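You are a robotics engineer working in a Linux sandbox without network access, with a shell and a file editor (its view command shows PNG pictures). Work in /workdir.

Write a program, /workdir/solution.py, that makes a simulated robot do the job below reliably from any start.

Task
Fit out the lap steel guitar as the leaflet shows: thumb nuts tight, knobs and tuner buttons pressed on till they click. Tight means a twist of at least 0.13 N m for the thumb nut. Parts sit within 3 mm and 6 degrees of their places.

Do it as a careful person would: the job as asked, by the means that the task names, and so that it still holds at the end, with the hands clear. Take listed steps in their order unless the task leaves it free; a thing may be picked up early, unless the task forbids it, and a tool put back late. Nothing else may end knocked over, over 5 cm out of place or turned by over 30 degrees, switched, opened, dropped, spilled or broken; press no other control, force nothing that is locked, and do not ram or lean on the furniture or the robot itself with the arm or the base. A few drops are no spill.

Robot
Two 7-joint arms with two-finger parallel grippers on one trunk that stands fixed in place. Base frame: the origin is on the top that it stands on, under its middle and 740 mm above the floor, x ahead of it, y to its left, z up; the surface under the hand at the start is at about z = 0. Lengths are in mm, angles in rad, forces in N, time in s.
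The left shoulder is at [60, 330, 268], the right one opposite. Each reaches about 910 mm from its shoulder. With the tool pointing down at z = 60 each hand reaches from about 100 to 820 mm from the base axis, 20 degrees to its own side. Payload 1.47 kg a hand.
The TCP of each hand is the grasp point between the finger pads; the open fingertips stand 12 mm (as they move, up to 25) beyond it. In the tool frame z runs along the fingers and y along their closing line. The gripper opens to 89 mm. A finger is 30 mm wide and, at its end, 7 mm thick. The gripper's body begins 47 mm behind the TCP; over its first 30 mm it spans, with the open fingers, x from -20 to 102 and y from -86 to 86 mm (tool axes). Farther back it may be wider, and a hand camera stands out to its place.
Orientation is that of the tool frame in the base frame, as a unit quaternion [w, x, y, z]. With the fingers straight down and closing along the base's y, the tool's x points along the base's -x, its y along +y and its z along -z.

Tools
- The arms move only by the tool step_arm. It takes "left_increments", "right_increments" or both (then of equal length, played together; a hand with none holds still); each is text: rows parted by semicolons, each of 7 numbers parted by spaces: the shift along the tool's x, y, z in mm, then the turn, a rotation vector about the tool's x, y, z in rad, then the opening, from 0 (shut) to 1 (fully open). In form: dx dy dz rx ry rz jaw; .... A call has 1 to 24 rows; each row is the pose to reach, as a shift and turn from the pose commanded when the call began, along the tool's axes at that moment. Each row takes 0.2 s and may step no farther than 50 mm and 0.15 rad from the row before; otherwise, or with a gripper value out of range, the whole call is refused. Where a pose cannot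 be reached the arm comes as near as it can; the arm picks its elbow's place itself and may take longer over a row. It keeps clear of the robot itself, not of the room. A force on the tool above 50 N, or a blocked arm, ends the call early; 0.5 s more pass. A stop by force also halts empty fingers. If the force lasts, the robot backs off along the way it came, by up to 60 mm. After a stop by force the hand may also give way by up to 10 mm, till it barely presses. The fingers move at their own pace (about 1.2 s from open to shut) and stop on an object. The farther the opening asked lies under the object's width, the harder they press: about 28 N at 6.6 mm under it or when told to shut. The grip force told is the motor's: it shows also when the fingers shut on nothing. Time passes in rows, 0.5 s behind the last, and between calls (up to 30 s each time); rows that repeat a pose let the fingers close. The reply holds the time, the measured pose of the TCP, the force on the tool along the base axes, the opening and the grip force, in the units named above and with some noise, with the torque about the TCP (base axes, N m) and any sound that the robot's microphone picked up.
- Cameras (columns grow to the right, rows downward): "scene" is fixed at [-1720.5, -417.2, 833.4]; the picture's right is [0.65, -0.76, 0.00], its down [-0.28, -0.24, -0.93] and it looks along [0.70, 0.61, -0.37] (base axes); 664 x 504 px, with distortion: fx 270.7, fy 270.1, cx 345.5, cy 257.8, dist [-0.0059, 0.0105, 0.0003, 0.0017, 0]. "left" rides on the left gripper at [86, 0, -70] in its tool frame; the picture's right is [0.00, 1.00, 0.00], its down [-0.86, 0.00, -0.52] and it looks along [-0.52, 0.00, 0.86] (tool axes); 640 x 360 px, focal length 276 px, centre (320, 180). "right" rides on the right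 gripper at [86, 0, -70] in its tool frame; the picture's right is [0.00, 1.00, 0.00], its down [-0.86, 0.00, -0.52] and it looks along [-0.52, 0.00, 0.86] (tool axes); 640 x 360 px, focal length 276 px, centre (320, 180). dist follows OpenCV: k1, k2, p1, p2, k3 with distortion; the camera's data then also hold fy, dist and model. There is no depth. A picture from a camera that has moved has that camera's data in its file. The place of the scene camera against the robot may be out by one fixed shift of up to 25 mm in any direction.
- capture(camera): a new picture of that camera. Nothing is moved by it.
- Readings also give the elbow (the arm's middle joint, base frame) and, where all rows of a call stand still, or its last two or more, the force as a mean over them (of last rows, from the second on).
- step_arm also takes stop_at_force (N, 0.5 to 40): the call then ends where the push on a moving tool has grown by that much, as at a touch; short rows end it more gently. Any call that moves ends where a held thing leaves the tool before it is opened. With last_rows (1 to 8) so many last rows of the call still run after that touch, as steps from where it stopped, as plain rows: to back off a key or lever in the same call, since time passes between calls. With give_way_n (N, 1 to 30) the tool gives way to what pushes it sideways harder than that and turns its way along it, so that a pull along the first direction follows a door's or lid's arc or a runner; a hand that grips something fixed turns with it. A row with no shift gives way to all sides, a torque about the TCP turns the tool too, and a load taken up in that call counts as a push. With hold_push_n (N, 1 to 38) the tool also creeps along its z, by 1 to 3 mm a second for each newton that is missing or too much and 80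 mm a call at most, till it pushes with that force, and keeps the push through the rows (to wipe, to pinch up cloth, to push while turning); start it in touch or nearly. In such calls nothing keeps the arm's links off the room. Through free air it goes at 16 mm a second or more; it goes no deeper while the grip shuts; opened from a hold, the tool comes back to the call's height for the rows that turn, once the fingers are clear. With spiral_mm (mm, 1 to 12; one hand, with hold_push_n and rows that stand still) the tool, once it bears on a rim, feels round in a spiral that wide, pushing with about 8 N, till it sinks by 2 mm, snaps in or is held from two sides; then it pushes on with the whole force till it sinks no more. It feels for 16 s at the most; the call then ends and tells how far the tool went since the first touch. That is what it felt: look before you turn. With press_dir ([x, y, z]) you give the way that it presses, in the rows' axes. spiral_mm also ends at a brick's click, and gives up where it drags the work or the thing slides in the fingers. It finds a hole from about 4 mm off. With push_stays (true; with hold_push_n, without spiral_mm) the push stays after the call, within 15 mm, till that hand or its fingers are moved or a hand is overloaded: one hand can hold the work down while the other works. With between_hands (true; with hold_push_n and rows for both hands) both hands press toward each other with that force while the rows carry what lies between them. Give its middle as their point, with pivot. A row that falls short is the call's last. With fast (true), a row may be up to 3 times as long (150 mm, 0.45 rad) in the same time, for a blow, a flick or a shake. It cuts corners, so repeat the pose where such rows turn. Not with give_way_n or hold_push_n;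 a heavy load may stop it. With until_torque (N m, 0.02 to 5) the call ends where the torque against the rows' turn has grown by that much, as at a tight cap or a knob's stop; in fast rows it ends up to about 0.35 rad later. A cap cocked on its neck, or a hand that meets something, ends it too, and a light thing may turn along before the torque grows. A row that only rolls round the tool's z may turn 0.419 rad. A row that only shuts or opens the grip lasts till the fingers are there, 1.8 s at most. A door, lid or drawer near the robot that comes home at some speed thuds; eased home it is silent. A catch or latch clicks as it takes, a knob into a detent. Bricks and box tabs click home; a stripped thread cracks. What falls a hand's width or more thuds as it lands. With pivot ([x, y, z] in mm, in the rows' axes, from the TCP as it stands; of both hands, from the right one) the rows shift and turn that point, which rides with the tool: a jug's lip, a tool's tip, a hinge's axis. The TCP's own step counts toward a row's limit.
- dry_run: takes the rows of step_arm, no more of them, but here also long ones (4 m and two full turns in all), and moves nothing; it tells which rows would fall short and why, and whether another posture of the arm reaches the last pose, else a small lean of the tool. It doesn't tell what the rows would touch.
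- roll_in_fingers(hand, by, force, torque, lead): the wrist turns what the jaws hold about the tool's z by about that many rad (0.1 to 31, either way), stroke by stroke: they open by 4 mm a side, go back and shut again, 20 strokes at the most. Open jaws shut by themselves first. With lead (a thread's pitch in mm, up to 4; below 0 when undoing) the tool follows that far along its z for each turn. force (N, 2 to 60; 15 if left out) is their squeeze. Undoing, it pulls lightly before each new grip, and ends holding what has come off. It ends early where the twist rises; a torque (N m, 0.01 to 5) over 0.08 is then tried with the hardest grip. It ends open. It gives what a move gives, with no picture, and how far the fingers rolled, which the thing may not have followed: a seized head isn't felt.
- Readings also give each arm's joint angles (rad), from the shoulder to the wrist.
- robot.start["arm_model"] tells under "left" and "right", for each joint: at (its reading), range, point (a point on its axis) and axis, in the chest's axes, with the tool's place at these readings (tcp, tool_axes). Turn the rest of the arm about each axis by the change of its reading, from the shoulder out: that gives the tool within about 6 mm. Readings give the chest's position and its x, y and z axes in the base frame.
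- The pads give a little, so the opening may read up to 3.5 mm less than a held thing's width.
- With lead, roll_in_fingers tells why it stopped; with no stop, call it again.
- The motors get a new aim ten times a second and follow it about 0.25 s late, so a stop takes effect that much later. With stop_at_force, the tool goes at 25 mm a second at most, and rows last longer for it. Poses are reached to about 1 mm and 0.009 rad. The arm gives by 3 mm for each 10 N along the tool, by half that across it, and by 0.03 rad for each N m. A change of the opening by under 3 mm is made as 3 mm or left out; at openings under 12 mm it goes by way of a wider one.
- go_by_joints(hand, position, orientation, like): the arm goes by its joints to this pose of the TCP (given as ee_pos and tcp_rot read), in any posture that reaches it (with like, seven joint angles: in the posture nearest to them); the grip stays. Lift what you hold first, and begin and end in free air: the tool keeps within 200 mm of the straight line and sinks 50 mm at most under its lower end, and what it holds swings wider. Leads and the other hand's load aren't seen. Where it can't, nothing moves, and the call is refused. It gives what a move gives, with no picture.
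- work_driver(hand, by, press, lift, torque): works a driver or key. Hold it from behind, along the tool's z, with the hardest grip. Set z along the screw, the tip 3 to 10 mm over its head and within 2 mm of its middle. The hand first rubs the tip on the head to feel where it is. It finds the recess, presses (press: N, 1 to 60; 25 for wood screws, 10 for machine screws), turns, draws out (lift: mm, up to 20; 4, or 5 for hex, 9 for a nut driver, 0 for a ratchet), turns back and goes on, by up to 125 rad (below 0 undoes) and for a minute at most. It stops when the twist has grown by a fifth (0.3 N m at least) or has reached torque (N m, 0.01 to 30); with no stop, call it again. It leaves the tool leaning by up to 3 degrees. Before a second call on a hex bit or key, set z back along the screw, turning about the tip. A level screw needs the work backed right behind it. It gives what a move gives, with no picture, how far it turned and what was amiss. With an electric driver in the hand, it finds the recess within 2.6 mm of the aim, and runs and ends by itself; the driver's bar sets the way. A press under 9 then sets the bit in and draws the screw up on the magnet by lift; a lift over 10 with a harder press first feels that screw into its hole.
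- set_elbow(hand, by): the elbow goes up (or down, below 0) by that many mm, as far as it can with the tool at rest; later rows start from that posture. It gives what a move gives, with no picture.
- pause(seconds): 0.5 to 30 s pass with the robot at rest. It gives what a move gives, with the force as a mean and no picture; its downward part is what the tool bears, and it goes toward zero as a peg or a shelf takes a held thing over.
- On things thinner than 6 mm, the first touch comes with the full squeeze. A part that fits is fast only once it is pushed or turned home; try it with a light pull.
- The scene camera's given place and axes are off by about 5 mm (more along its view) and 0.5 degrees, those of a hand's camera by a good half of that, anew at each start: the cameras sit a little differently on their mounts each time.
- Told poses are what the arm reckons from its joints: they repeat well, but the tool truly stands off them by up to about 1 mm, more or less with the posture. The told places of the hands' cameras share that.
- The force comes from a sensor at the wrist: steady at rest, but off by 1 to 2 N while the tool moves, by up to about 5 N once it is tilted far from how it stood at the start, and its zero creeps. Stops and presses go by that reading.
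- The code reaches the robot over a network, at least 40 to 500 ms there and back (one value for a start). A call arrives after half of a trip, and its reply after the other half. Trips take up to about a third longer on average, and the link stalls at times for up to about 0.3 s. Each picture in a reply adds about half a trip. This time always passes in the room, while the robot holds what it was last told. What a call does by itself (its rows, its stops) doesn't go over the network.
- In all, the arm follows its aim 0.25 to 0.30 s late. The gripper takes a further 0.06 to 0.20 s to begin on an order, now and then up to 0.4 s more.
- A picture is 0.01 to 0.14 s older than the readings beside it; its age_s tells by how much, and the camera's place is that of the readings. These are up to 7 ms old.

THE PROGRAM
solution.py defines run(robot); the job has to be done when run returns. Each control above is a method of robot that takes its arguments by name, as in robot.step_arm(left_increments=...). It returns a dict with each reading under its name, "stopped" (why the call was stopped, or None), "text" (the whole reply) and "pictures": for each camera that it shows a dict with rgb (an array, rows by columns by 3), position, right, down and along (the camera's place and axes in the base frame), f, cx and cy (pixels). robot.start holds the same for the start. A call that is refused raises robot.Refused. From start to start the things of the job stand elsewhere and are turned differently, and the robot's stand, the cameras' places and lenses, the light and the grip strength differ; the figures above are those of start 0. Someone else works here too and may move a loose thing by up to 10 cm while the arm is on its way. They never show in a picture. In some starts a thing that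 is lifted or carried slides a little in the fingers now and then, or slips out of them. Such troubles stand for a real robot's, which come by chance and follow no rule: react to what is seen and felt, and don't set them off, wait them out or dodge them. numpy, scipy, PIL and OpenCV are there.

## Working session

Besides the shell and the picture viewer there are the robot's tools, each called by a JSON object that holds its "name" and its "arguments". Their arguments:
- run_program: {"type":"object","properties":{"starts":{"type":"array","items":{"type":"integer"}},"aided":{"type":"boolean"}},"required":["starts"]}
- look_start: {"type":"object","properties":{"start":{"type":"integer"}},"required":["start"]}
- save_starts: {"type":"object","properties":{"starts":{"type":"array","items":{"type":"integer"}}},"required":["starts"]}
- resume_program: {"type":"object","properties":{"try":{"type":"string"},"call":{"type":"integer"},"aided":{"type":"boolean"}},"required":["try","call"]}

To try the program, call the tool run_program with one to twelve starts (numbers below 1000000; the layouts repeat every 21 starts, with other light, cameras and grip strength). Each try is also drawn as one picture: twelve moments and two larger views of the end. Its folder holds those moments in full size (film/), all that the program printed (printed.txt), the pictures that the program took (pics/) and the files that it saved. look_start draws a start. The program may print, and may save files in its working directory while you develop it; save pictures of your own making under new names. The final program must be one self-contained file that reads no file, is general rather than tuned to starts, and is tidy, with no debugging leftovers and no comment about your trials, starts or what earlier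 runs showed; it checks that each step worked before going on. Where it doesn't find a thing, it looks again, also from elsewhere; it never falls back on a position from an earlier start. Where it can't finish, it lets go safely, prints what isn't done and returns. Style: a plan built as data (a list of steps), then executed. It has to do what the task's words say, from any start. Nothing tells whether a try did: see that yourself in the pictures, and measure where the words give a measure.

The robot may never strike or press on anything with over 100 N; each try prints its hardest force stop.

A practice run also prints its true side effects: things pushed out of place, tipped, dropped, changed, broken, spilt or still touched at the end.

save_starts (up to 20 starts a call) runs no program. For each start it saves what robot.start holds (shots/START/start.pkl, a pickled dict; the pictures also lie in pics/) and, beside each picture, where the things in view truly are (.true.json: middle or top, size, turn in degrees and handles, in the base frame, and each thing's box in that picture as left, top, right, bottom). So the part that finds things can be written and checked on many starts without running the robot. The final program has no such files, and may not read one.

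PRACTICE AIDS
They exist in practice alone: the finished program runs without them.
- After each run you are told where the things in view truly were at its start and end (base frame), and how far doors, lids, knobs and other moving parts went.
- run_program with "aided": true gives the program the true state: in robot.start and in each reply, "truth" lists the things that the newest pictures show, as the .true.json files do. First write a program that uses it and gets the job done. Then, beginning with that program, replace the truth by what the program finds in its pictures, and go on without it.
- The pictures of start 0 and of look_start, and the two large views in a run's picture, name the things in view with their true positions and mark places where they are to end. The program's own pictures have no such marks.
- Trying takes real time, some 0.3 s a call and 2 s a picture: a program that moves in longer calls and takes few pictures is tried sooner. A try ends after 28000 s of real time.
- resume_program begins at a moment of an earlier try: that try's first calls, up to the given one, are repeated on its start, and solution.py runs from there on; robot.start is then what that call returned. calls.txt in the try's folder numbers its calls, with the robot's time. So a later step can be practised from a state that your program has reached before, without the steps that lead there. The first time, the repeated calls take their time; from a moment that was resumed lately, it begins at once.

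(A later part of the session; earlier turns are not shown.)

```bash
        """Presses on top of a part with shut fingers till it clicks, and takes off any sideways push meanwhile."""
        arm, T = self.over(step, step.shape.size[2], 0)
        unloaded, pushed, arm.clicked = arm.force, np.zeros(3), False
        if arm.move(shifted(T, -5 * UP), 2, stop_at_force=3) or arm.pose[2, 3] - T[2, 3] > step.rest + 3:
            raise Trouble("the top of the part is not where it should be")
        for _ in range(12):
            force = arm.force - unloaded
            if arm.clicked or force[2] > HARDEST_PRESS:
                break
            push = np.r_[0.25 * force[:2], -min(7, HARDEST_PRESS + 3 - force[2]) / STIFFNESS]
            arm.shift(push)
            pushed += push
        arm.shift(5 * UP - pushed, 8)
        arm.rise(UP, CLEAR_HEIGHT + 8)
        if not arm.clicked:
            raise Trouble("no click was heard")
        return arm

    # ---- the steps

    def done(self, step):
        return step in self.bench.fitted and (not step.fasten or step in self.fastened)

    def carry_out(self, step):
        self.shunned = []
        for attempt in range(ATTEMPTS):
            try:
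                self.check_time()
                if attempt and step in self.bench.fitted:
                    self.check(step)
                if step not in self.bench.fitted:
                    self.fit(step)
                if not self.done(step):
                    arm = getattr(self, step.fasten)(step)
                    self.fastened.add(step)
                    self.bench.fitted[step].pose = self.bench.body.pose @ step.seat
                    self.check(step, [arm.look()])
                return
            except Trouble as trouble:
                print(f"Trouble with {step}: {trouble}.")
                self.recover(step)
                if step.shape in self.sought_in_vain:
                    return

    def recover(self, step):
        """Gets the hands up and empty. The grip that failed is shunned, and its part is looked at anew."""
        grip, self.last_grip = self.last_grip, None
        if grip:
            self.shunned.append((grip.arm, grip.origin @ grip.hold))
        for arm in self.arms:
            for way_out in (lambda: self.set_aside(grip, step), lambda: self.put_down(grip, grip.origin),
                            lambda: self.put_down_here(grip)):
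                with suppress(Trouble):
                    arm.rise(-arm.pose[:3, 2])
                with suppress(Trouble):
                    if arm.load:
                        way_out()
        if grip and grip.part in self.bench.loose:
            grip.part.lost = True

    def review(self):
        """Looks over the guitar once more, since work on one part may have disturbed another."""
        views = []
        for step in list(self.bench.fitted):
            if not any(self.bench.in_place(step, view) for view in views):
                with suppress(Trouble):
                    views.append(self.check(step))

    def work(self):
        """Runs through the plan, and again for what is left undone."""
        for round_number in range(len(VIEWPOINTS)):
            try:
                self.survey(round_number)
                break
            except Trouble as trouble:
                print(f"Trouble with the survey: {trouble}.")
        else:
            return
        for _ in range(PASSES):
            self.sought_in_vain.clear()
            for step in PLAN:
                if not self.done(step) and all(self.done(other) for other in PLAN if other.shape is step.needs):
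                    self.carry_out(step)
            self.review()
            if all(map(self.done, PLAN)):
                return


def run(robot):
    job = Job(robot)
    job.work()
    job.clear_out()
    print("\\n".join(f"Not done: {step}." for step in PLAN if not job.done(step)) or "The guitar is fitted out.")
''')
sub('c','''def find(shape, views, others, area, rests, count=1, hints=()):
    """The best sightings of a shape in the area, where it may lie as any of `rests`, or near any of `hints`."""
    masks = [view.uncovered(others) for view in views]
    guesses = [guess for rest in rests for guess in patches(shape, rest, views, masks, area, count + 3)]
''','''def find(shape, views, others, area, levels, count=1, hints=()):
    """The best sightings of a shape that stands upright in the area, at any of the levels, or near any of `hints`."""
    masks = [view.uncovered(others[tops(others) > min(levels) + 4]) for view in views]
    guesses = [guess for z in levels for guess in patches(shape, pose(z=z), views, masks, area, count + 3)]
''')
E
python3 - <<'E'
from ed import *
sub('dev.py',"o[0].lean,","o[0].slant / 1.4,")
sub('dev.py',"'RELAY' if o[1] is None else ''))","'RELAY %d' % o[0].relays if o[1] is None else ''))")
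sub('dev.py',"def _p(T): return '(%.1f %.1f %.1f y%.1f t%.1f)' % (*T[:3, 3], yaw_of(T), min(angle_between(T[:3, 2], UP), angle_between(T[:3, 2], -UP)))","def _p(T): return '(%.1f %.1f %.1f y%.1f t%.1f)' % (*T[:3, 3], yaw_of(T), tilt_of(T))")
sub('dev.py',"'%s %s  ======== real %.0f s' % (step, o,","'%s %s  ======== real %.0f s' % (step, j.done(step),")
sub('dev.py',"loose=[st(p) for p in b.loose],","loose=[st(p) for p in b.loose if not p.lost],")
sub('dev.py',"_S['n'] > 800","_S['n'] > DEV_CALLS")
sub('dev.py',"DEV_TIME = 1700\n","DEV_TIME, DEV_CALLS = 2000, 1000\n")
sub('dev.py',"_shift = Arm.shift","""_wrap(Bench, 'candidates', lambda b, L, shape, views, *a: '%s %d views: ' % (shape.name, len(views)) + ' ; '.join('%s ev%.2f(f%.2f s%.2f c%.2f) %s' % (_p(s.pose), s.evidence, s.fit, s.share, s.colour, _err(shape, s.pose)) for s in L[:3]))
_wrap(Bench, 'add', lambda b, o, p: '%s %s %s' % (p.shape.name, _p(p.pose), 'loose' if p in b.loose else 'FITTED'))
_wrap(Job, 'review', lambda j, o: 'left: %s' % [str(s) for s in PLAN if not j.done(s)])
_shift = Arm.shift""")
E
sed -i 's/best_grip(\[g for a in arms for g in possible_grips(a,p)\]/best_grip(possible_grips(arms,p)/; s/g\.lean/(g.slant\/1.4)/g; s/(100,-400,340,400))/(100,-400,340,400),[])/' t_plan.py; ./build.sh dev; python3 t_plan.py 3 | cut -c1-300;  (python3 t_fall2.py 0 2 3 7 8  > /tmp/p1.txt & python3 t_fall2.py 9 10 13 15 16 > /tmp/p2.txt; wait); cat /tmp/p1.txt /tmp/p2.txt
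```

```text
1876 solution.py
3 14s fret:l17 L30 o6 | bar:l0 | pick:r1 | plat:l5 o-20 | surr:r4 o8 | brid:r11 L20 o2 n | nut:r4 | nut:r16 L35 ->(300,-325) | nut:r0 | knob:r15 L25 ->(175,-50) | knob:r0 | knob:r15 L25 ->(150,-25) | knob:r1 | butt:l1 | butt:l14 L15 ->(150,100) | butt:l0 | butt:l15 L25 ->(225,100) | butt:l1 | butt:l
0 024_start10 (165, 167, 169) tuner button [325.0, 136.0, 8.0] tilt 86 72 guesses 4s
     err [-0.7 -0.  -2.3] tilt 89 dir -159 ev 0.94 fit 0.78 share 2.51 col 0.87
     err [ 0.6  0.5 -1.6] tilt 80 dir 21 ev 0.62 fit 0.63 share 2.76 col 0.74
     err [-0.7  0.6  0.2] tilt 25 dir 43 ev 0.37 fit 0.53 share 2.89 col 0.78
2 024_start10 (191, 193, 195) thumb nut [360.0, -460.0, 7.0] tilt 180 64 guesses 4s
     err [-0.5 -0.1  0.4] tilt 177 dir -89 ev 0.91 fit 0.76 share 2.57 col 0.66
     err [-0.5 -0.   0.5] tilt 2 dir 5 ev 0.77 fit 0.66 share 2.92 col 0.62
     err [-0.4  0.6  0.1] tilt 93 dir 76 ev 0.12 fit 0.44 share 2.70 col 0.58
3 024_start10 (144, 146, 148) thumb nut [179.0, -359.0, 7.0] tilt 0 24 guesses 2s
     err [-0.3 -0.2  0. ] tilt 1 dir -36 ev 0.75 fit 0.81 share 1.84 col 0.67
     err [-0.4 -0.3 -0.1] tilt 176 dir -58 ev 0.39 fit 0.64 share 1.64 col 0.50
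     err [ 0.6 -0.1  0.5] tilt 98 dir -37 ev 0.02 fit 0.41 share 1.22 col 0.55
7 024_start10 (49, 51, 53) bone nut bar [254.0, 71.0, 30.0] tilt 0 24 guesses 2s
     err [-1.  -0.4 -1.1] tilt 1 dir -14 ev 0.98 fit 0.76 share 2.77 col 1.00
     err [-0.8  0.3 -0.7] tilt 179 dir 102 ev 0.66 fit 0.77 share 1.79 col 0.99
     err [-3.7  9.3 -0.8] tilt 13 dir -6 ev 0.45 fit 0.56 share 2.77 col 0.91
8 024_start10 (55, 57, 59) bone nut bar [254.0, 71.0, 30.0] tilt 0 24 guesses 2s
     err [-2.7 -0.3 -0.2] tilt 12 dir 1 ev 0.85 fit 0.70 share 2.84 col 0.99
     err [-2.6 -0.4  0.2] tilt 168 dir 174 ev 0.52 fit 0.68 share 1.83 col 0.99
     err [  5.5  96.3 -16.3] tilt 88 dir 91 ev 0.43 fit 0.81 share 1.06 col 0.88
9 024_start3 (49, 51, 53) bone nut bar [197.0, 203.0, 22.0] tilt 90 36 guesses 2s
     err [-0.2  1.1  0.4] tilt 86 dir -152 ev 0.57 fit 0.77 share 1.53 col 1.00
     err [-0.5  0.9  0.2] tilt 97 dir 28 ev 0.49 fit 0.63 share 2.12 col 1.00
     err [0.9 1.7 4.3] tilt 96 dir 26 ev 0.38 fit 0.57 share 2.19 col 0.99
10 024_start3 (55, 57, 59) bone nut bar [197.0, 203.0, 22.0] tilt 90 36 guesses 2s
     err [-0.2  0.6 -0.2] tilt 88 dir -152 ev 0.52 fit 0.62 share 2.32 col 1.00
     err [-0.2  0.6  0.1] tilt 92 dir 29 ev 0.38 fit 0.55 share 2.59 col 1.00
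     err [-4.9 -1.9 -5.9] tilt 166 dir 26 ev 0.18 fit 0.54 share 1.32 col 1.00
13 024_start3 (253, 255, 257) tuner button [311.0, 422.0, 52.0] tilt 42 24 guesses 1s
     err [-0.5  0.5  0.1] tilt 42 dir -169 ev 0.85 fit 0.70 share 2.80 col 1.00
     err [ 0.5  0.9 -1.9] tilt 123 dir 15 ev 0.20 fit 0.46 share 3.36 col 1.00
     err [ 0.2  1.8 -4.1] tilt 82 dir -12 ev 0.12 fit 0.45 share 2.57 col 0.99
15 024_start3 (253, 255, 257) tuner button [318.0, 371.0, 48.0] tilt 86 24 guesses 2s
     err [-0.6 -0.1  0.1] tilt 86 dir -54 ev 0.71 fit 0.63 share 3.04 col 1.00
     err [-1.   0.6 -0.2] tilt 89 dir 123 ev 0.54 fit 0.59 share 2.83 col 1.00
     err [-1.7 -1.2 -8.3] tilt 89 dir -147 ev 0.22 fit 0.51 share 2.04 col 0.97
16 022_start1 (48, 50, 52) fretboard [292.0, 99.0, 24.0] tilt 15 18 guesses 4s
     err [  4.4 -25.5  12.4] tilt 17 dir 165 ev -0.10 fit 0.38 share 5.53 col 0.52
     err [ -6.4 -49.3 -29.6] tilt 6 dir -19 ev -0.16 fit 0.37 share 4.88 col 0.67
     err [ -3.7  -4.2 -23.4] tilt 15 dir 78 ev -0.19 fit 0.36 share 5.17 col 0.56
```

```bash
cd /workdir && ls && wc -l src/*.py && cat build.sh
```

```text
b_base.py
ba.py
body.py
brief.sh
build.sh
cal.pkl
data
dev.py
devshapes.py
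ed.py
edge0.py
geo1.npy
geo1.py
geo2.pkl
geo2.py
kin0.py
layouts.py
lib0.py
mont.py
off.py
pics
pl.py
rect.py
runs
shapes.pkl
shots
solution.py
src
src_bak1
start0
t.py
t_cal.py
t_det.py
t_fall.py
t_fall2.py
t_fit.py
t_hold.py
t_k.py
t_plan.py
t_r.py
t_sc.py
t_und.py
v
x_drop.py
x_ref.py
x_stat.py
zoom.py
  267 src/a_geometry.py
  127 src/b_shapes.py
  329 src/c_vision.py
  184 src/d_arm.py
  275 src/e_planner.py
  609 src/f_job.py
 1791 total
#!/bin/bash
cd /workdir; cat src/[a-f]_*.py > solution.py
[ "$1" = dev ] && cat dev.py >> solution.py
[ -n "$2" ] && cat "$2" >> solution.py
python3 -c "import solution" && wc -l solution.py
```

```bash
cd /workdir && cat src/a_geometry.py src/b_shapes.py
```

```text
"""Fits out the lap steel guitar with two arms and their hand cameras.

The job is the list PLAN. Every thing is known by its shape alone: it is found by its colour and placed exactly by
laying its edges over the pictures. Lengths are in mm, forces in N, and angles in degrees unless a name says rad.
"""
import math
from contextlib import suppress
from dataclasses import dataclass
from functools import lru_cache
from itertools import product

import cv2
import numpy as np
from scipy.spatial.transform import Rotation

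# ------------------------------------------------------------------------------------------------------- poses

UP = np.array([0.0, 0.0, 1.0])


def frame(axes, place):
    T = np.eye(4)
    T[:3, :3], T[:3, 3] = axes, place
    return T


def pose(x=0, y=0, z=0, yaw=0, pitch=0, roll=0):
    return frame(Rotation.from_euler("ZYX", [yaw, pitch, roll], degrees=True).as_matrix(), [x, y, z])


def inverse(T):
    return frame(T[:3, :3].T, -T[:3, :3].T @ T[:3, 3])


def apply(T, points):
    return np.asarray(points, float) @ T[:3, :3].T + T[:3, 3]


def shifted(T, by):
    return frame(T[:3, :3], T[:3, 3] + by)


def nudged(T, step, about):
    """T after a shift step[:3] and a turn step[3:] (rotation vector, rad) about the given point."""
    turn = Rotation.from_rotvec(step[3:]).as_matrix()
    return frame(turn @ T[:3, :3], turn @ (T[:3, 3] - about) + about + step[:3])


def rotation_rad(T):
    return Rotation.from_matrix(T[:3, :3]).as_rotvec()


def offset(a, b):
    """How far two poses are apart: in mm, and in degrees."""
    return np.linalg.norm(a[:3, 3] - b[:3, 3]), math.degrees(np.linalg.norm(rotation_rad(inverse(a) @ b)))


def angle_between(a, b):
    return math.degrees(math.acos(np.clip(np.dot(a, b), -1, 1)))


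def yaw_of(T, axis=0):
    return math.degrees(math.atan2(T[1, axis], T[0, axis]))


def tilt_of(T):
    return angle_between(T[:3, 2], UP)


def tool_pose(x, y, z, heading, lean=0):
    """Fingers down, with the camera on the side of `heading` and the wrist leaning that way by `lean`."""
    return pose(x, y, z, heading, lean, 180)


# ------------------------------------------------------------------------------------------------------ solids
# A solid is a row: its axes (9), middle (3), half sizes (3) and the radius of its upright corners (1).


def solid(T, size, radius=0):
    return np.r_[T[:3, :3].ravel(), T[:3, 3], np.divide(size, 2), radius][None]


def block(x, y, bottom, top, length, width, radius=0, yaw=0):
    return solid(pose(x, y, (bottom + top) / 2, yaw), [length, width, top - bottom], radius)


def post(x, y, bottom, top, radius):
    return block(x, y, bottom, top, 2 * radius, 2 * radius, radius)


def joined(*groups):
    return np.vstack([np.zeros((0, 16)), *groups])


def placed(T, solids):
    axes = (T[:3, :3] @ solids[:, :9].reshape(-1, 3, 3)).reshape(-1, 9)
    return np.hstack([axes, apply(T, solids[:, 9:12]), solids[:, 12:]])


def swollen(solids, by):
    return solids + np.r_[np.zeros(12), [by] * 4]


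def in_solid_axes(solids, points):
    return (points[None] - solids[:, None, 9:12]) @ solids[:, :9].reshape(-1, 3, 3)


def distances(solids, points):
    """The signed distance from each solid (rows) to each point (columns)."""
    radius = solids[:, 15:]
    x, y, z = np.moveaxis(np.abs(in_solid_axes(solids, points)) - solids[:, None, 12:15], 2, 0)

    def corner(a, b):
        return np.hypot(np.maximum(a, 0), np.maximum(b, 0)) + np.minimum(np.maximum(a, b), 0)

    return corner(corner(x + radius, y + radius) - radius, z)


def clearance(solids, points, limit=30.0):
    """The least distance between the solids and the points, told up to the limit."""
    middle = (points.min(0) + points.max(0)) / 2
    near = distances(solids, middle[None])[:, 0] < np.linalg.norm(points - middle, axis=1).max() + limit
    return float(distances(solids[near], points).min(initial=limit))


def tops(solids):
    return solids[:, 11] + (np.abs(solids[:, 6:9]) * solids[:, 12:15]).sum(1)


def hidden(solids, points, eye, margin=0.5):
    """Which points the solids hide from the eye. Round solids count as eight-sided."""
    sides = np.array([[1, 0, 0], [0, 1, 0], [0, 0, 1], [0.7071, 0.7071, 0], [0.7071, -0.7071, 0]]).T
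    slant = (solids[:, 12:14].sum(1) - 2 * solids[:, 15]) * 0.7071 + solids[:, 15]
    half = np.column_stack([solids[:, 12:15], slant, slant])[:, None] + margin
    start = in_solid_axes(solids, eye[None]) @ sides
    way = in_solid_axes(solids, points) @ sides - start + 1e-9
    a, b = (-half - start) / way, (half - start) / way
    enters, leaves = np.minimum(a, b).max(2), np.maximum(a, b).min(2)
    return ((enters < leaves) & (leaves > 0) & (enters < 1 - 2 / np.linalg.norm(points - eye, axis=1))).any(0)


def skin(solids, most=7, spacing=4.0):
    """Points spread over the surfaces of the solids."""
    points = []
    for row in solids:
        half, radius = row[12:15], row[15]
        counts = np.clip(np.ceil(2 * half / spacing).astype(int) + 1, 2, most)
        grid = np.stack(np.meshgrid(*[np.linspace(-1, 1, n) for n in counts]), -1).reshape(-1, 3)
        grid = grid[np.abs(grid).max(1) > 0.999] * half
        over = np.sign(grid[:, :2]) * np.maximum(np.abs(grid[:, :2]) - (half[:2] - radius), 0)
        grid[:, :2] -= over * np.maximum(1 - radius / (np.linalg.norm(over, axis=1, keepdims=True) + 1e-9), 0)
        points.append(grid @ row[:9].reshape(3, 3).T + row[9:12])
    return np.vstack(points)


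# ------------------------------------------------------------------------------------------------------- edges
# An edge point is a row: its place (3), its direction (3), the normals of the two faces that meet there (6),
# whether it shows only on the outline (1), and whether it bounds a dark (1) or a bright (-1) mark, or neither (0).

DARK, BRIGHT = 1, -1


def line(a, b, faces=(UP, UP), outline=0, mark=0, gap=2.5):
    a, b = np.array(a, float), np.array(b, float)
    length = np.linalg.norm(b - a)
    count = max(2, round(length / gap))
    along = 0.06 + 0.88 * (np.arange(count)[:, None] + 0.5) / count
    return np.hstack([a + along * (b - a), np.tile(np.r_[(b - a) / length, *faces, outline, mark], (count, 1))])


def polygon(corners, z, mark=0, gap=2.5):
    """A flat figure that faces up, with its corners counterclockwise."""
    return np.vstack([line([*a, z], [*b, z], mark=mark, gap=gap) for a, b in zip(corners, np.roll(corners, -1, 0))])


def corners_of(x, y, length, width):
    return np.array([[1, -1], [1, 1], [-1, 1], [-1, -1]]) * [length / 2, width / 2] + [x, y]


def stripe(x, z, length, width, mark, gap):
    """The two long sides of a thin line that runs along y."""
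    ends = corners_of(x, 0, width, length)
    return np.vstack([line([*ends[i], z], [*ends[i + 1], z], mark=mark, gap=gap) for i in (0, 2)])


def box(length, width, bottom, top, gap=2.5):
    """The twelve edges of a box; the long ones are sampled more thinly, so that the ends have a say."""
    corners = corners_of(0, 0, length, width)
    normals = [[1, 0, 0], [0, 1, 0], [-1, 0, 0], [0, -1, 0]]
    edges = []
    for i, (a, b) in enumerate(zip(corners, np.roll(corners, -1, 0))):
        step = gap * (1.5 if i % 2 else 0.8)
        edges += [line([*a, top], [*b, top], (normals[i], UP), gap=step),
                  line([*a, bottom], [*b, bottom], (normals[i], -UP), gap=step),
                  line([*a, bottom], [*a, top], (normals[i], normals[i - 1]), outline=1, gap=gap)]
    return np.vstack(edges)


def ring(x, y, z, radius, count=12, faces=((0, 1), (0, 1)), outline=0, mark=0):
    """A level circle; each face's normal is given as (outward, up)."""
    angle = (np.arange(count) + 0.5) * 2 * np.pi / count
    out = np.column_stack([np.cos(angle), np.sin(angle), 0 * angle])
    return np.hstack([[x, y, z] + radius * out, np.cross(UP, out), *[out * a + UP * b for a, b in faces],
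                      np.tile([outline, mark], (count, 1))])


def flank(x, y, low, high, gap=1.5, facets=24):
    """The outline of a cone's side between two (radius, height) points."""
    def out(i):
        return np.array([math.cos(2 * math.pi * i / facets), math.sin(2 * math.pi * i / facets), 0])

    def normal(i):
        return out(i) * (high[1] - low[1]) + UP * (low[0] - high[0])

    return np.vstack([line([x, y, low[1]] + low[0] * out(i), [x, y, high[1]] + high[0] * out(i),
                           (normal(i - 0.5), normal(i + 0.5)), outline=1, gap=gap) for i in range(facets)])


def turned(*profile):
    """The edges of a round part, from its (radius, height) profile, bottom to top."""
    steps = list(zip(profile, profile[1:]))
    normals = [(0, -1)] + [(b[1] - a[1], a[0] - b[0]) for a, b in steps] + [(0, 1)]
    rings = [ring(0, 0, z, r, 32, normals[i:i + 2], outline=0 < i < len(steps)) for i, (r, z) in enumerate(profile)]
    return np.vstack(rings + [flank(0, 0, a, b) for a, b in steps if b[1] - a[1] > 2])


def moved(T, edges):
    turned_vectors = (edges[:, :12].reshape(-1, 3) @ T[:3, :3].T).reshape(-1, 12)
    turned_vectors[:, :3] += T[:3, 3]
    return np.hstack([turned_vectors, edges[:, 12:]])


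# -------------------------------------------------------------------------------------------------------- hand

FULL_OPENING = 88.8
FINGER_HALF_WIDTH = 15
CAMERA = pose(86, 0, -70, 90, 0, -31.15)


def fingertip(opening):
    """How far the fingertips stand beyond the TCP."""
    return math.sqrt(55 ** 2 - (35.5 - (FULL_OPENING - opening) / 2) ** 2) - 30


def finger_solids(opening):
    """The fingers and their links, in the tool frame."""
    tip, solids = fingertip(opening), []
    base = np.array([opening / 2 + 9, tip - 41])
    knuckle = np.array([48 + 0.32 * opening, -38 - 0.36 * opening]) + [-3, 0]
    link, (y, z) = knuckle - base, (knuckle + base) / 2
    for side in (-1, 1):
        solids += [block(0, side * (opening / 2 + 3.5), tip - 11, tip, 2 * FINGER_HALF_WIDTH, 7),
                   block(0, side * (opening / 2 + 6), tip - 44, tip - 11, 2 * FINGER_HALF_WIDTH + 1, 12),
                   solid(pose(0, side * y, z, roll=side * math.degrees(math.atan2(link[1], link[0]))),
                         [19, np.linalg.norm(link) + 20, 20])]
    return joined(*solids)


PALM = joined(block(0, 0, -100, -47, 62, 102, 12), block(0, 0, -165, -100, 76, 102, 25),
              block(-45, 0, -122, -85, 26, 36), solid(pose(92, 0, -83, pitch=-31), [32, 32, 32]),
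              block(55, 0, -110, -92, 60, 30), post(0, 0, -270, -165, 41))
PALM_SKIN = skin(PALM, 5)


@lru_cache(maxsize=None)
def finger_skin(opening):
    return skin(finger_solids(opening), 6, 6.0)


# ------------------------------------------------------------------------------------------------------ shapes
# A part's origin is the middle of its underside and its x runs along it. The body's y runs toward its head.
# A colour is a range of log(red / green), of log(green / blue) and of log(green), each less that of the table.

CREAM = ((-0.30, -0.10), (-0.35, 0.0), (-0.5, 1.0))
STEEL = ((-0.35, -0.10), (-0.50, -0.05), (-1.0, 1.0))
BLACK = ((-0.35, -0.08), (-0.50, -0.08), (-3.0, -0.5))
BRASS = ((-0.15, 0.14), (0.35, 2.0), (-1.0, 1.0))
MAROON = ((-0.03, 0.45), (-0.45, -0.03), (-2.0, -0.5))
SLATE = ((-1.2, -0.35), (-0.9, -0.25), (-1.5, 0.3))
MAHOGANY = ((0.17, 0.50), (0.10, 0.60), (-0.9, 0.3))


@dataclass(eq=False)
class Shape:
    name: str
    size: tuple
    colour: tuple
    edges: list
    solids: list
    repeat: int = 180  # the turn about z after which it looks the same; 0 if it is round
    grip_height: float = 0.0  # the fingertips stay this far above its underside
    stand: np.ndarray = None  # the rest that it is laid out on, if any

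    def __post_init__(self):
        self.edges, self.solids = np.vstack(self.edges), joined(*self.solids)
        self.round = self.repeat == 0
        self.middle = np.array([0, 0, self.size[2] / 2])
        cloud = np.random.default_rng(0).uniform(-0.5, 0.5, (3000, 3)) * self.size + self.middle
        self.core = cloud[distances(self.solids, cloud).min(0) < -1.2][:250]
        self.skin = skin(self.solids, 25)
        first, second = (self.edges[:, i:i + 3] @ [0.53, 0.07, 0.85] > 0 for i in (6, 9))
        facing = np.where(self.edges[:, 12] > 0, first != second, first | second)
        self.edges_in_view = facing.sum() * min(1, 200 / max(self.size))
        self.tumbles = self.size[1] < 2 * self.size[2]  # it may come to lie on its side or upside down


def stand(span, width):
    return joined(block(0, 0, 0, 9, span, 9), *[block(end * span / 2, 0, 0, 12, 10, width) for end in (-1, 1)])


def holes(z, radius, xs, mark=0):
    return [ring(x, 0, z, radius, 12, mark=mark) for x in xs]


def bore(radius):
    """The mouth of the hole in a round part's underside."""
    return moved(pose(roll=180), ring(0, 0, 0, radius, 20, mark=DARK))


def fretboard_edges():
    frets = 212.5 - 578.5 * (1 - 2 ** (-np.arange(22) / 12))
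    inlays = [(n, 0) for n in (3, 5, 7, 9, 15, 17, 19)] + [(12, -12.8), (12, 12.8)]
    diamond = np.array([[4.7, 0], [0, 10], [-4.7, 0], [0, -10]])
    return [box(410, 58, 0, 6, 6), *holes(6, 3, (162.5, -147.5), DARK),
            *[stripe(x, 6, 54, 2.3, BRIGHT, 13) for x in frets[1:]],
            *[polygon(diamond + [(frets[n - 1] + frets[n]) / 2, y], 6, BRIGHT, 6) for n, y in inlays]]


def body_edges():
    side = np.array([(48, -380), (60, -378.4), (71, -372.3), (80, -362), (84, -347), (84, -208), (82.3, -192),
                     (78.8, -176), (63.5, -131), (45.7, -80), (40.6, -63), (37.7, -47), (36.6, -30), (34.2, 230),
                     (36.2, 245), (41.3, 268), (44, 283), (43.5, 355), (42.4, 368), (37.4, 377.5), (27, 380)])
    outline = np.vstack([side, side[::-1] * [-1, 1]])
    edges = [line([*a, z], [*b, z], ([b[1] - a[1], a[0] - b[0], 0], face), outline=1, gap=12)
             for a, b in zip(outline, np.roll(outline, -1, 0)) for z, face in ((39.5, UP), (0, -UP))]
    edges += [ring(x, -363.1, 40, 2, 8, mark=DARK) for x in STRINGS]
    edges += [polygon(corners_of(0, -273, 70.9, 22.7), 40), polygon(corners_of(0, 245, 58.6, 8.5), 40)]
    edges += [line([-15, y, 40], [15, y, 40]) for y in (271, 371)]
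    edges += [flank(x, y, (2.55, 46), (2.55, 56), 2.5) for x, y in STUDS]
    for x, y in TUNERS:
        edges += [polygon(corners_of(x, y, 17.9, 20.1), 48), flank(x, y, (2.3, 52), (2.3, 57))]
    for x, y in POTS:
        edges += [flank(x, y, (2.85, 45), (2.85, 52), 2), ring(x, y, 56.2, 1.85, 8)]
    for x, y in DOWELS:
        edges += [ring(x, y, 40, 2.75, 10, ((1, 0), (1, 0))), ring(x, y, 46, 1.85, 8)]
    return edges


STRINGS = range(-25, 26, 10)
DOWELS = [(0, 195), (0, -115)]
STUDS = [(-30, -337), (30, -337)]
POTS = [(64, -217), (64, -277)]
TUNERS = [(x, y) for x in (28, -28) for y in (357, 321, 285)]

BODY = Shape("body", (168, 760, 40), MAHOGANY, body_edges(),
             [block(0, -277, 0, 40, 168, 206, 35), block(0, 90, 0, 40, 73, 580), block(0, 320, 0, 40, 88, 120, 15),
              *[block(side * 36, -136, 0, 40, 54, 160, yaw=side * 19) for side in (-1, 1)],
              *[block(x, y, 40, 48, 18, 20) for x, y in TUNERS], *[post(x, y, 48, 60, 2.4) for x, y in TUNERS],
              *[post(x, y, 40, 60, 2.6) for x, y in STUDS], *[post(x, y, 40, 56, 2.9) for x, y in POTS],
              *[post(x, y, 40, 46, 2.8) for x, y in DOWELS]], repeat=360)
# The slanted and curved stretches of the outline tell too little about the body's place along its length.
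SHARP = (BODY.edges[:, 2] >= 40) | (np.abs(BODY.edges[:, 3:5]).max(1) > 0.9999)
BODY_MARKS = Shape("body", BODY.size, MAHOGANY, [BODY.edges[SHARP]], [BODY.solids], repeat=360)
FRETBOARD = Shape("fretboard", (410, 58, 6), BLACK, fretboard_edges(), [block(0, 0, 0, 6, 410, 58)],
                  repeat=360, grip_height=1.2, stand=stand(260, 70))
NUT_BAR = Shape("bone nut bar", (58, 8, 23), CREAM,
                [box(57.7, 7.9, 0.4, 22.8), *[stripe(0.96 * x, 23, 6, 1.1, DARK, 2) for x in STRINGS]],
                [block(0, 0, 0, 23, 58, 8)], grip_height=16.5)
PICKUP = Shape("pickup", (70, 22, 29), BLACK, [box(69, 21.2, 0.7, 28.4, 3), *holes(29.3, 2.7, STRINGS, BRIGHT)],
               [block(0, 0, 0, 29, 70, 22)], grip_height=17)
PLATE = Shape("control plate", (104, 28, 4), STEEL, [box(103.7, 27.7, 0.3, 3.9, 3), *holes(4, 3.35, (-30, 30))],
              [block(0, 0, 0, 4, 104, 28)], grip_height=0.7, stand=stand(70, 40))
SURROUND = Shape("pickup surround", (88, 42, 9), CREAM,
                 [box(87.7, 41.6, 0.5, 8.85, 3), polygon(corners_of(0, 0, 71.2, 23.4), 8.9, gap=3)],
                 [block(x, 0, 0, 9, 8.5, 42) for x in (-39.75, 39.75)]
                 + [block(0, y, 0, 9, 88, 9.5) for y in (-16.25, 16.25)], grip_height=2)
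BRIDGE = Shape("bridge", (84, 26, 17), STEEL,
               [box(83.5, 25.7, 0.2, 12, 3), *holes(12, 3.1, (-30, 30)), polygon(corners_of(0, 0, 38.4, 9.7), 12)],
               [block(0, 0, 0, 12, 84, 26), block(0, 0, 12, 17, 39, 7)], grip_height=3)
THUMB_NUT = Shape("thumb nut", (18, 18, 14), BRASS,
                  [turned((9.05, 0.7), (9.05, 12.4), (8.5, 14)), ring(0, 0, 14, 2.55, 20, mark=DARK), bore(3.25)],
                  [post(0, 0, 0, 14, 9)], repeat=0, grip_height=7)
KNOB = Shape("control knob", (23, 23, 18), MAROON, [turned((11.45, 0), (11.5, 14.4), (10, 18)), bore(3.3)],
             [post(0, 0, 0, 18, 11.5)], repeat=0, grip_height=8)
BUTTON = Shape("tuner button", (16, 16, 19), CREAM, [turned((7.5, 0), (8, 4), (8, 15), (6.05, 19)), bore(2.8)],
               [post(0, 0, 0, 19, 8)], repeat=0, grip_height=8)

BYSTANDERS = [Shape("packet of strings", (110, 110, 18), SLATE, [box(110, 110, 0, 18, 5)], [block(0, 0, 0, 18, 114, 114)]),
              Shape("tin of wax", (90, 90, 32), STEEL, [ring(0, 0, 31.5, 44.5, 60)], [post(0, 0, 0, 33, 46)], repeat=0)]

ROBOT = joined(*[post(60, y, 0, top, radius) for y in (-330, 330) for top, radius in ((330, 49), (9, 63))],
               post(0, 0, 0, 55, 50), post(0, 0, 55, 85, 42), block(-5, 0, 78, 108, 150, 56), post(0, 0, 108, 500, 25))
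TABLE = block(0, 0, -50, 0, 3000, 3000)
BACKDROP = solid(pose(100, 0, 0, pitch=28) @ pose(100, 0, 140), [200, 900, 320])  # room left for the leaflet's easel
```

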